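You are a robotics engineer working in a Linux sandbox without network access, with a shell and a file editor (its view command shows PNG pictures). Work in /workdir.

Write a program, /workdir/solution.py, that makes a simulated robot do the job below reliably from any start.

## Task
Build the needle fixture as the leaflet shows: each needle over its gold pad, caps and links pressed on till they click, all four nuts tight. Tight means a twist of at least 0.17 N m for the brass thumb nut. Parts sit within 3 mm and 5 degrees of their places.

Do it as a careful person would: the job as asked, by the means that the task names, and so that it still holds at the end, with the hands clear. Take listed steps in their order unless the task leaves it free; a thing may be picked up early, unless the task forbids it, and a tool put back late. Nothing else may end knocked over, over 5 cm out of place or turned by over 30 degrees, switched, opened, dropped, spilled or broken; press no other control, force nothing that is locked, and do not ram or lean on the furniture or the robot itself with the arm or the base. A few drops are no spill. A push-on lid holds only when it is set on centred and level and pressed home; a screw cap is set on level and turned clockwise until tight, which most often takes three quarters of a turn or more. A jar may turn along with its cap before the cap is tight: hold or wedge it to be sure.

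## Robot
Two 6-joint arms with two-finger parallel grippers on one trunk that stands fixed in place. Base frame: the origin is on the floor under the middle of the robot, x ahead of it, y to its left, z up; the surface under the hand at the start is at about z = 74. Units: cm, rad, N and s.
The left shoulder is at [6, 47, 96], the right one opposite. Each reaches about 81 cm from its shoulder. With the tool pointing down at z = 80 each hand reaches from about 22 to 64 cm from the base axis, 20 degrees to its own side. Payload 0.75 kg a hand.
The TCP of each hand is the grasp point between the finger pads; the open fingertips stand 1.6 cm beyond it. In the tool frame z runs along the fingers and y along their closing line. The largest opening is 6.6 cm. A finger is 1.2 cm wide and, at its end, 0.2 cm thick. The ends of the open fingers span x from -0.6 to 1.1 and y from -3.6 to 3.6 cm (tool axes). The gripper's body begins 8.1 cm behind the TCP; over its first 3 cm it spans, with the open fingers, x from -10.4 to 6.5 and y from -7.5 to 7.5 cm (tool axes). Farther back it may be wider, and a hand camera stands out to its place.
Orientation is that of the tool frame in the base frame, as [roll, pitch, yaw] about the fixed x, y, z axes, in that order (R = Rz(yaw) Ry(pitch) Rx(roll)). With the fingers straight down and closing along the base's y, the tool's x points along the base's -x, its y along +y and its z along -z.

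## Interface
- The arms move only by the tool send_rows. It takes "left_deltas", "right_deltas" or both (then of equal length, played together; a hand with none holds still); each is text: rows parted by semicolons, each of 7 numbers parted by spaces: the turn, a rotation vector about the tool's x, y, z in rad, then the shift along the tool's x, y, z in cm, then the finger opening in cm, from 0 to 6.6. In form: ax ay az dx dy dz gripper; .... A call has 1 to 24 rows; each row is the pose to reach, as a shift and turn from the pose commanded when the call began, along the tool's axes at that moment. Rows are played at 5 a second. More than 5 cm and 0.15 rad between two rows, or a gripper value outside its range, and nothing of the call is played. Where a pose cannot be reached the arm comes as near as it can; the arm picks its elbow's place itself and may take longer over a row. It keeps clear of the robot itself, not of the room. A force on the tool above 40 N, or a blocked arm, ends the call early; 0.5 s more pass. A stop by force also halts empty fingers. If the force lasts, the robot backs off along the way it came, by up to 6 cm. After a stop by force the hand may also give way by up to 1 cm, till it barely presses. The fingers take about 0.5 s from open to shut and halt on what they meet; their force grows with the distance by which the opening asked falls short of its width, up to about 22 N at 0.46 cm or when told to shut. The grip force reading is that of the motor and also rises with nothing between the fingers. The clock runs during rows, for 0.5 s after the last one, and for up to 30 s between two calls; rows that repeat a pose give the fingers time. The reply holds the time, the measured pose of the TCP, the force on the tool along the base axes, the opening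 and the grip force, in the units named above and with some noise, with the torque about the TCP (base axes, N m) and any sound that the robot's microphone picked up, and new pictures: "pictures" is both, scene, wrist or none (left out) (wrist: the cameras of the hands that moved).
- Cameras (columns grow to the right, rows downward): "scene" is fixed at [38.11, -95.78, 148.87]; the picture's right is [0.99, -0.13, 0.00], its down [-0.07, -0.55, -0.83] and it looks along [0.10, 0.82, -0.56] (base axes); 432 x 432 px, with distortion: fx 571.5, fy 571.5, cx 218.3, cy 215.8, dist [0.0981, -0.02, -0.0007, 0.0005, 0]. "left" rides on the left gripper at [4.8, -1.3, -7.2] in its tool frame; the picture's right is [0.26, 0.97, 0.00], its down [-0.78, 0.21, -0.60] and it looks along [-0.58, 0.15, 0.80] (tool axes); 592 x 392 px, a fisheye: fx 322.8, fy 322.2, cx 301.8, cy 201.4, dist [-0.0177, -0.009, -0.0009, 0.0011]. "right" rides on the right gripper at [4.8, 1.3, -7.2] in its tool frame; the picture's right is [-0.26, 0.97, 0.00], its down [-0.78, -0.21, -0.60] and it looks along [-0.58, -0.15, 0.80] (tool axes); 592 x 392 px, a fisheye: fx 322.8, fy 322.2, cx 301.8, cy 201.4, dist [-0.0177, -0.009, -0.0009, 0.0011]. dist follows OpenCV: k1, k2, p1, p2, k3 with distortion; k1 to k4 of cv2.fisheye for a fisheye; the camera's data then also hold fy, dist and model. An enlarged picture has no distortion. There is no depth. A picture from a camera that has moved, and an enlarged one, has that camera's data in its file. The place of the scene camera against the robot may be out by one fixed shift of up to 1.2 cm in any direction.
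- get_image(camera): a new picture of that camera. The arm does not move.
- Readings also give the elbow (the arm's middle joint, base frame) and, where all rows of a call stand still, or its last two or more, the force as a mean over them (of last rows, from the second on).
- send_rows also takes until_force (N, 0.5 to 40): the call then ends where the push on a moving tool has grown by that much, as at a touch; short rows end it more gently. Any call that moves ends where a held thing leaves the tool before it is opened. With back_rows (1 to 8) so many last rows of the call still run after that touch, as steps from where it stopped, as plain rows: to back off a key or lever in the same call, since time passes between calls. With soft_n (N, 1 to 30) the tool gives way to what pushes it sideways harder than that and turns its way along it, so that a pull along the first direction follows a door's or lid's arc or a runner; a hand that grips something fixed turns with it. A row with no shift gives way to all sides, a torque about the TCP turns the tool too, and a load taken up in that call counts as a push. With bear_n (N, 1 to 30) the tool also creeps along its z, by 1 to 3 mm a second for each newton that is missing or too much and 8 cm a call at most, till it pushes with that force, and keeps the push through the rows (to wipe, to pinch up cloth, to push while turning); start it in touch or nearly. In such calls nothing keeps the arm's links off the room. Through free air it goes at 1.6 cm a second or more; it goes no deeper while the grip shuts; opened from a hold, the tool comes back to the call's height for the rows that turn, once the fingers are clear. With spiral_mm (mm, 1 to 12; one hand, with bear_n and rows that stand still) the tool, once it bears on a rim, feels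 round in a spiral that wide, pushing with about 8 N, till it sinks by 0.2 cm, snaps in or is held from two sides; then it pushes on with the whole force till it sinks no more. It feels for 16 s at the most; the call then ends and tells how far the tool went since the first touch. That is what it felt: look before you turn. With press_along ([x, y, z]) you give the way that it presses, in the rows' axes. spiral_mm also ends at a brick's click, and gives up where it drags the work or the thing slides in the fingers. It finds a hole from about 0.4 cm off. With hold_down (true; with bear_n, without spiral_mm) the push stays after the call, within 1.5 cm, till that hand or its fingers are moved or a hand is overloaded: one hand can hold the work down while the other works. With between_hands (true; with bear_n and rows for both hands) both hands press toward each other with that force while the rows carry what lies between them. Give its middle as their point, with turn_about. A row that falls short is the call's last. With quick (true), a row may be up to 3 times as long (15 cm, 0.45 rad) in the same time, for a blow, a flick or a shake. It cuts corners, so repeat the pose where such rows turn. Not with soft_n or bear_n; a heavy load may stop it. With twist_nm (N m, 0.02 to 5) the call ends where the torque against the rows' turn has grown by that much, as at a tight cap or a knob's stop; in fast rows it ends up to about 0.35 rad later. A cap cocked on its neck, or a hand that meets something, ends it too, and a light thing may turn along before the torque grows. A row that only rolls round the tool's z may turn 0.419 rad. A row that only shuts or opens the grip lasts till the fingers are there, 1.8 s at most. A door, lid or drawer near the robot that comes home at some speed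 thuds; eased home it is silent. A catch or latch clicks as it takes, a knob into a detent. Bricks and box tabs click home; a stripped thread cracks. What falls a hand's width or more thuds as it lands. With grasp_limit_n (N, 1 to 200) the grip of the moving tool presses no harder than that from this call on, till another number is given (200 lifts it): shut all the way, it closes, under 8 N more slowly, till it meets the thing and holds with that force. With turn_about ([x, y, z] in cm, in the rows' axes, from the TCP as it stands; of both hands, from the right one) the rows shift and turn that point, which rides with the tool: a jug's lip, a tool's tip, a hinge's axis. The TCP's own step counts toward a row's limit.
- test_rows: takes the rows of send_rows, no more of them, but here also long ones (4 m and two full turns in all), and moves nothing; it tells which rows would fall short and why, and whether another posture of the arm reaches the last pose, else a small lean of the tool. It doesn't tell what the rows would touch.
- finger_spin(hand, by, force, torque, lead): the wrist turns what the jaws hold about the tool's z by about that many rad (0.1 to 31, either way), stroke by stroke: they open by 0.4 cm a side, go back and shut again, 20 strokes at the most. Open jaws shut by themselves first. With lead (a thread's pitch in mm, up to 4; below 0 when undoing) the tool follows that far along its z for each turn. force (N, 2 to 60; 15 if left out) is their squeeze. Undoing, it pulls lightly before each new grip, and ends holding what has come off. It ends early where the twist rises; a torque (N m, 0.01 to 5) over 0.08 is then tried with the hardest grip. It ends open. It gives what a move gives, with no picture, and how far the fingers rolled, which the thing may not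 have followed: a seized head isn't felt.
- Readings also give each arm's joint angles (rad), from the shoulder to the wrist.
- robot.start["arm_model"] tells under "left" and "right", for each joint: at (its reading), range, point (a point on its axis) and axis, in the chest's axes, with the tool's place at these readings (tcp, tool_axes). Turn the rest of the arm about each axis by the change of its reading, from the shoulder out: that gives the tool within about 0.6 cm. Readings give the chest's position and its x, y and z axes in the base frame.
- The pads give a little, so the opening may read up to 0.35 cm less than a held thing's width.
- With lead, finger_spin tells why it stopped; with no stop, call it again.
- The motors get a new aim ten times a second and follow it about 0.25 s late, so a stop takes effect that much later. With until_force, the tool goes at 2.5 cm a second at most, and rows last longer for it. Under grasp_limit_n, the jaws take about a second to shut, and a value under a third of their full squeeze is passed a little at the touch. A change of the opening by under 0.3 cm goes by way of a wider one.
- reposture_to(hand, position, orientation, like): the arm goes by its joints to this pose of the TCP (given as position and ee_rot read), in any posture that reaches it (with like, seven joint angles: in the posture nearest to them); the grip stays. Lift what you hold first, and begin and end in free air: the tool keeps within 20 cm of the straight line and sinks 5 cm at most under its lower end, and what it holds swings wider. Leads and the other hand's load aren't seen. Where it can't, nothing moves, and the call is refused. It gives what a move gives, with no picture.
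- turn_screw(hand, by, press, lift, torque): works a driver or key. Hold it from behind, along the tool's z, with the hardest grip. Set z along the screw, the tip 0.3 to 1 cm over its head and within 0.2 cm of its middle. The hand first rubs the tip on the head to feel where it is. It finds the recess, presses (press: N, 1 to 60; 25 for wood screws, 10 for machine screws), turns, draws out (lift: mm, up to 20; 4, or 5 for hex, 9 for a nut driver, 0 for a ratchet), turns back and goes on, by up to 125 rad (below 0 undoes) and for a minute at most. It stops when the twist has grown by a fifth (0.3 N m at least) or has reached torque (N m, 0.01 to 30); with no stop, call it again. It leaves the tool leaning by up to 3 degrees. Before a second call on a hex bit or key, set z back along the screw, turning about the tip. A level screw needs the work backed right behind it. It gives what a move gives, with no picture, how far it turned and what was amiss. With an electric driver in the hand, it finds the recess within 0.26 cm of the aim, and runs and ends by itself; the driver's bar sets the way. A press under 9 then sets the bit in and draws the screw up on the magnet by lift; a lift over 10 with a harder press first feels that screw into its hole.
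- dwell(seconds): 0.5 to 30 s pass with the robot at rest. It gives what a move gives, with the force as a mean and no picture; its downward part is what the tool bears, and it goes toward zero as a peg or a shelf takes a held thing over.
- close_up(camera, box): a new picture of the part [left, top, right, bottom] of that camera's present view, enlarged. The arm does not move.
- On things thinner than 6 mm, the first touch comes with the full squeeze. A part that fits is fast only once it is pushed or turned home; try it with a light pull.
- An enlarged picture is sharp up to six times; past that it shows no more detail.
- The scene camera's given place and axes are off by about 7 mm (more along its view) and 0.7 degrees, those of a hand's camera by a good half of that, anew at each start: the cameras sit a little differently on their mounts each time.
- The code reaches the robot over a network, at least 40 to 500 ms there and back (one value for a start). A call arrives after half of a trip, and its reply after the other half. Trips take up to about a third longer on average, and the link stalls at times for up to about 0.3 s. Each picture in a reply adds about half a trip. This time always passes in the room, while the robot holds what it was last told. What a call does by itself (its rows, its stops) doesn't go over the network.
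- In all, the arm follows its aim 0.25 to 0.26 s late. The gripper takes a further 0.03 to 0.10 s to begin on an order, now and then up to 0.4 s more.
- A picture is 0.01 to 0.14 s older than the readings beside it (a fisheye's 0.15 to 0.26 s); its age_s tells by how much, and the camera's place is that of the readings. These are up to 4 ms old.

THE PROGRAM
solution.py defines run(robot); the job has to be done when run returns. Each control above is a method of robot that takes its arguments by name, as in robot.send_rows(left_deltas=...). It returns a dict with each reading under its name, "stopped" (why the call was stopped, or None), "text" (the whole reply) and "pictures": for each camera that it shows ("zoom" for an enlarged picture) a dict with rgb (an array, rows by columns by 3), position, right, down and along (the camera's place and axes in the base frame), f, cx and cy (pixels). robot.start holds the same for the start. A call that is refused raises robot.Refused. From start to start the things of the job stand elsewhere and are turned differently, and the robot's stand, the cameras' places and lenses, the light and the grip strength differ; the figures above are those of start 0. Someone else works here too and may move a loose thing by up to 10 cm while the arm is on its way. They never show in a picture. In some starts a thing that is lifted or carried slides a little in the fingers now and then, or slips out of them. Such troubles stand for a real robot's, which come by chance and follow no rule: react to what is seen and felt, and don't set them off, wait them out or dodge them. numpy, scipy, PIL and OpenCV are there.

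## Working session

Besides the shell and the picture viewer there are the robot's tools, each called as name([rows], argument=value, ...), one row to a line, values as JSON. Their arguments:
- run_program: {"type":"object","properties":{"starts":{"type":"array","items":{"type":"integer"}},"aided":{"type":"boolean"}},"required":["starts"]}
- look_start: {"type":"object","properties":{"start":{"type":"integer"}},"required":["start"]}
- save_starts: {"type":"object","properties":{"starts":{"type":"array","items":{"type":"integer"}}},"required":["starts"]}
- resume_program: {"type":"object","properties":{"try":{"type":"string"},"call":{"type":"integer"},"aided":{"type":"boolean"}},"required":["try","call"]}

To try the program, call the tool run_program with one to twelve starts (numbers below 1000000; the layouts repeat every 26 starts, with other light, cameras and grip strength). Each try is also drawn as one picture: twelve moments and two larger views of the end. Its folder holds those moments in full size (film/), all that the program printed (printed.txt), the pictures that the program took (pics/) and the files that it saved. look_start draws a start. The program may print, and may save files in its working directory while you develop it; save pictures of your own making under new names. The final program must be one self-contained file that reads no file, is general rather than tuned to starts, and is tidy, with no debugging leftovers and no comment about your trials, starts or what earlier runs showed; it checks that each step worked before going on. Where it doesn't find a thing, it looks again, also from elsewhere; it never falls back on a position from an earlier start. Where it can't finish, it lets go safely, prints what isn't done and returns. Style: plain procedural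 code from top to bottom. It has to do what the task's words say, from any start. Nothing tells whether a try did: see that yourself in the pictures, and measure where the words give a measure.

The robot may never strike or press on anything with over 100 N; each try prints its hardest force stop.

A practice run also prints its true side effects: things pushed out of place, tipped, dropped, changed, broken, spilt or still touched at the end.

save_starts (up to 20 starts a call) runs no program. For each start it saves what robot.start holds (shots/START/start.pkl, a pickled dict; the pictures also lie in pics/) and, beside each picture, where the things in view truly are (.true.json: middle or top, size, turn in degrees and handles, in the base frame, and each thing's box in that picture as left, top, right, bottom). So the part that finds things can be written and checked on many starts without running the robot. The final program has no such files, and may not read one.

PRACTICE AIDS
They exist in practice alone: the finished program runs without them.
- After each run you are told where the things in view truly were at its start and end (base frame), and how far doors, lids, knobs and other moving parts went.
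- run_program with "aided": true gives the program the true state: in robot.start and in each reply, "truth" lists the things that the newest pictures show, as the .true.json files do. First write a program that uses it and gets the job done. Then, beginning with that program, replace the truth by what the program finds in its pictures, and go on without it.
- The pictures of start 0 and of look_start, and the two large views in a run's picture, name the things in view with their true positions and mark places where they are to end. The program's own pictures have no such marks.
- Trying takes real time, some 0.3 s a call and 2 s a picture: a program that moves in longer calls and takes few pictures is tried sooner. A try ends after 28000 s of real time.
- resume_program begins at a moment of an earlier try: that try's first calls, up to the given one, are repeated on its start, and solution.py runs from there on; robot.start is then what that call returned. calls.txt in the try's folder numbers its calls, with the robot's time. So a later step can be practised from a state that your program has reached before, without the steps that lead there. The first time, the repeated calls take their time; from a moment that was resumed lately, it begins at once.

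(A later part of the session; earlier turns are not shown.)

```bash
cd /workdir; for s in 0 5 13 3 1 12 4 9; do echo "== $s"; grep -E "TROUBLE|STOPPED|CRASH|base at|stock" runs/020_start$s/notes.txt | cut -c1-130 | sed -E 's/^ *([0-9]+) +[0-9]+/\1/' | head -24; grep -c FITTED runs/020_start$s/notes.txt; tail -1 runs/020_start$s/notes.txt | cut -c1-100; done; cat dev/u3.py | head -40; cat dev/off.py
```

```text
== 0
82 stock nest:0.77 board:0.80 cap:0.80 cap:0.79 pillar:0.86 pillar:0.86 pillar:0.85 pillar:0.81 nut:0.85 nut:0.85 nut:0.83 
225 base at [ 42.1 -14. ] -17 out -0.9
437 TROUBLE stopped in row 9 (right hand): the force on the tool passed its limit at 40 N (the readings are from after the s
18
 897 3086 FITTED nut
== 5
82 stock nest:0.79 board:0.94 cap:0.82 cap:0.79 pillar:0.86 pillar:0.86 pillar:0.84 pillar:0.83 nut:0.84 nut:0.81 nut:0.81 
126 TROUBLE stopped in row 19 (right hand): the force on the tool passed its limit at 40 N (the readings are from after the 
214 TROUBLE the fingers didn't get hold of the pillar
217 TROUBLE the pillar isn't where it was
226 TROUBLE stopped in row 24 (right hand): the held thing left the tool; the commanded pose is now the measured one
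240 TROUBLE stopped in row 6 (right hand): the held thing left the tool; the commanded pose is now the measured one
264 base at [ 41.5 -12.8] -23 out -0.7
349 TROUBLE the black link isn't where it was
18
1024 3739 FITTED nut
== 13
86 stock nest:0.70 board:0.89 cap:0.75 cap:0.70 pillar:0.88 pillar:0.86 pillar:0.85 pillar:0.83 nut:0.82 nut:0.82 nut:0.81 
95 TROUBLE stopped in row 9 (left hand): the held thing left the tool; the commanded pose is now the measured one
271 base at [37.6 -9.2] -2 out -0.7
510 TROUBLE something lies where the yellow arm was to go
513 TROUBLE stopped in row 9 (left hand): the force on the tool passed its limit at 40 N (the readings are from after the st
518 TROUBLE stopped in row 7 (left hand): the force on the tool passed its limit at 40 N (the readings are from after the st
519 TROUBLE stopped in row 5 (left hand): the held thing left the tool; the commanded pose is now the measured one
585 TROUBLE the fingers didn't get hold of the yellow arm
594 TROUBLE the fingers didn't get hold of the yellow arm
625 TROUBLE the fingers didn't get hold of the yellow arm
634 TROUBLE the fingers didn't get hold of the yellow arm
665 TROUBLE the fingers didn't get hold of the yellow arm
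674 TROUBLE the fingers didn't get hold of the yellow arm
716 TROUBLE the fingers didn't get hold of the yellow arm
723 TROUBLE the fingers didn't get hold of the yellow arm
11
 744 2192 inspect yellow arm 0.65 -> 0.74 [52.5 -3.8 74.7] lean 92
== 3
94 stock nest:0.75 board:0.86 cap:0.77 cap:0.73 pillar:0.85 pillar:0.85 pillar:0.84 pillar:0.82 nut:0.84 nut:0.84 nut:0.84 
237 base at [ 44.  -15.2] -17 out -0.2
546 TROUBLE stopped in row 16 (left hand): the held thing left the tool; the commanded pose is now the measured one
565 TROUBLE the black arm isn't where it was
632 TROUBLE stopped in row 8 (left hand): the force on the tool passed its limit at 42 N (the readings are from after the st
637 TROUBLE stopped in row 5 (left hand): the force on the tool passed its limit at 40 N (the readings are from after the st
642 TROUBLE stopped in row 7 (left hand): the force on the tool passed its limit at 40 N (the readings are from after the st
647 TROUBLE stopped in row 11 (left hand): the force on the tool passed its limit at 40 N (the readings are from after the s
652 TROUBLE stopped in row 6 (left hand): the force on the tool passed its limit at 40 N (the readings are from after the st
657 TROUBLE stopped in row 8 (left hand): the force on the tool passed its limit at 40 N (the readings are from after the st
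662 TROUBLE stopped in row 8 (left hand): the force on the tool passed its limit at 40 N (the readings are from after the st
667 TROUBLE stopped in row 7 (left hand): the force on the tool passed its limit at 40 N (the readings are from after the st
672 TROUBLE stopped in row 8 (left hand): the force on the tool passed its limit at 40 N (the readings are from after the st
677 TROUBLE stopped in row 8 (left hand): the force on the tool passed its limit at 40 N (the readings are from after the st
682 TROUBLE stopped in row 7 (left hand): the force on the tool passed its limit at 40 N (the readings are from after the st
687 TROUBLE stopped in row 9 (left hand): the force on the tool passed its limit at 40 N (the readings are from after the st
690 TROUBLE stopped in row 7 (left hand): the held thing left the tool; the commanded pose is now the measured one
726 TROUBLE out of the left arm's reach
733 TROUBLE the fingers didn't get hold of the black arm
740 TROUBLE the fingers didn't get hold of the black arm
13
 754 2583 inspect black arm 0.66 -> 0.60 [40.9  2.9 74.6] lean 89
== 1
94 stock nest:0.71 board:0.90 cap:0.78 cap:0.74 pillar:0.90 pillar:0.89 pillar:0.86 pillar:0.84 nut:0.85 nut:0.83 nut:0.82 
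112 TROUBLE the fingers didn't get hold of the nest
246 TROUBLE stopped in row 24 (right hand): the held thing left the tool; the commanded pose is now the measured one
290 TROUBLE stopped in row 12 (right hand): the held thing left the tool; the commanded pose is now the measured one
309 TROUBLE stopped in row 9 (right hand): the held thing left the tool; the commanded pose is now the measured one
328 TROUBLE stopped in row 10 (right hand): the held thing left the tool; the commanded pose is now the measured one
341 TROUBLE stopped in row 11 (right hand): the held thing left the tool; the commanded pose is now the measured one
354 TROUBLE stopped in row 13 (right hand): the held thing left the tool; the commanded pose is now the measured one
378 base at [38.9 -9.8] 1 out -0.3
851 TROUBLE the nut isn't in place
859 TROUBLE stopped in row 8 (right hand): the held thing left the tool; the commanded pose is now the measured one
938 TROUBLE the nut won't go in
996 TROUBLE the nut won't go in
1062 TROUBLE the nut won't go in
1121 TROUBLE the nut won't go in
1176 TROUBLE the nut won't go in
1237 TROUBLE the nut won't go in
1295 TROUBLE the nut won't go in
1361 TROUBLE the nut won't go in
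1373 TROUBLE stopped in row 5 (right hand): the held thing left the tool; the commanded pose is now the measured one
1402 TROUBLE stopped in row 6 (right hand): the held thing left the tool; the commanded pose is now the measured one
1422 TROUBLE stopped in row 5 (right hand): the held thing left the tool; the commanded pose is now the measured one
14
1422 4888 TROUBLE stopped in row 5 (right hand): the held thing left the tool; the commanded pose is
== 12
96 stock nest:0.70 board:0.91 cap:0.75 cap:0.73 pillar:0.86 pillar:0.84 pillar:0.82 pillar:0.80 nut:0.84 nut:0.81 nut:0.80 
108 TROUBLE the nest sits askew in the fingers
116 TROUBLE the nest isn't where it was
225 base at [ 46.2 -19. ] -17 out -0.8
275 TROUBLE the fingers didn't get hold of the red link
281 TROUBLE the fingers didn't get hold of the red link
331 TROUBLE the black link isn't where it was
408 STOPPED Traceback (most recent call last):
5

== 4
86 stock nest:0.73 board:0.89 cap:0.81 cap:0.77 pillar:0.88 pillar:0.88 pillar:0.81 pillar:0.80 nut:0.88 nut:0.87 nut:0.86 
143 TROUBLE stopped in row 20 (right hand): the force on the tool passed its limit at 40 N (the readings are from after the 
191 TROUBLE the fingers didn't get hold of the nut
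194 TROUBLE the nut isn't where it was
226 TROUBLE stopped in row 17 (right hand): the held thing left the tool; the commanded pose is now the measured one
252 TROUBLE the fingers didn't get hold of the base
272 base at [ 40.4 -12.7] -14 out -1.2
767 TROUBLE out of the right arm's reach
769 TROUBLE out of the right arm's reach
771 TROUBLE out of the right arm's reach
773 TROUBLE the nut isn't in place
773 STOPPED Traceback (most recent call last):
14

== 9
86 stock nest:0.81 board:0.86 cap:0.82 cap:0.79 pillar:0.90 pillar:0.86 pillar:0.81 pillar:0.77 nut:0.84 nut:0.83 nut:0.82 
227 TROUBLE stopped in row 8 (right hand): the held thing left the tool; the commanded pose is now the measured one
252 base at [37.1 -9.2] 1 out -0.9
437 TROUBLE the pillar won't go in
626 TROUBLE the fingers didn't get hold of the green arm
632 TROUBLE the fingers didn't get hold of the green arm
648 TROUBLE the fingers didn't get hold of the green arm
671 TROUBLE stopped in row 20 (right hand): the held thing left the tool; the commanded pose is now the measured one
18
1005 3426 FITTED nut
from off import *
def blotch(view, shape, pose):
    """contrast at the needle's root on whichever face is toward the camera"""
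    eye = apply(inv(pose), view["frame"][:3, 3]); root = shape["solids"][2][0]
    up = eye[2] > 0.44
    way = eye - [root, 0, 0.44]; facing = abs(way[2]) / np.linalg.norm(way)
    x, y = np.mgrid[-1.3:0.11:0.05, -0.12:0.13:0.04]
    pixels = project(view, apply(pose, np.c_[root + x.ravel(), y.ravel(), np.full(x.size, 0.86 if up else 0.02)]))
    level = np.log(sample(softened(view, 0.04 * view["f"] / np.linalg.norm(way)), pixels[None])[0] + 10.0)
    off = np.abs(level - np.median(level, axis=0)).max(axis=1)
    return facing, shown(view, pixels).mean(), np.percentile(off[x.ravel() > -0.15], 70), np.percentile(off[x.ravel() < -0.6], 70)
for run in ['020_start%d'%s for s in (9,3,0,5,1,4,13)]:
    d=load(run); V=d['views']
    for v in V:
        if 'fit' in v and 'arm' in v['fit'][0] and v['tag'].startswith('check'):
            print(run,v['n'],v['tag'],np.round(blotch(v,SHAPES[v['fit'][0]],v['fit'][1]),2))
    for a,b in zip(V,V[1:]):
        if a['tag']==b['tag']=='inspect' and b['call']-a['call']<3 and a.get('truth'):
            for t in a['truth']:
                if 'needle' in t['name']:
                    k=kind_of(t['name']); c=np.array(t['centre'])
                    px=project(a,c)[0]/a['rgb'].shape[0]
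                    if np.abs(px-0.5).max()<0.15:
                        g=flat_frame(*c,np.radians(t['yaw']))@frame(-middle_of(SHAPES[k]))
                        T=max([make_out_arm([a,b],k,gg,4) for gg in (g,)],key=lambda T:merit_of([a,b],k,T))
                        print('   ',run,a['n'],k,'tilt',t['tilt'],'got %.0f %.2f'%(np.degrees(lean_of(T)),merit_of([a,b],k,T)),[np.round(blotch(v,SHAPES[k],T),2) for v in (a,b)])
import sys, pickle, time, glob, json
sys.path.insert(0,'/workdir/dev')
import os
os.environ["OPENBLAS_NUM_THREADS"]="1"
from sol import *
cv2.setNumThreads(1)
from vis import show, plot, scatter
np.set_printoptions(precision=3, suppress=True, linewidth=170)
def load(run):
    d=pickle.load(open(glob.glob('/workdir/runs/%s*/log.pkl'%run)[0] if not run.endswith('.pkl') and not glob.glob('/workdir/runs/%s/log.pkl'%run) else '/workdir/runs/%s/log.pkl'%run,'rb'))
    for v in d['views']:
        v['rgb']=cv2.imdecode(v['jpg'],1)[:,:,::-1].copy()
        v['clear']=clear_of_fingers(v)
        if run.startswith('013'): v['frame']=raised(v['frame'],0.1)
    return d
def sm(v):
    if 'smooth' not in v: v['smooth']=cv2.GaussianBlur(v['rgb'].astype(np.float32),(0,0),0.8)
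    return v
def dots_on(v,P,col=(255,0,255),im=None,r=1):
    im=v['rgb'].copy() if im is None else im
    for u in project(v,np.asarray(P)[:,:3]):
        if abs(u).max()<5000: cv2.circle(im,(int(u[0]*16),int(u[1]*16)),int(r*16),col,-1,cv2.LINE_AA,4)
    return im
def label(im,t):
    im=im.copy(); cv2.putText(im,str(t),(3,14),0,0.5,(0,0,0),3); cv2.putText(im,str(t),(3,14),0,0.5,(255,255,0),1); return im
```

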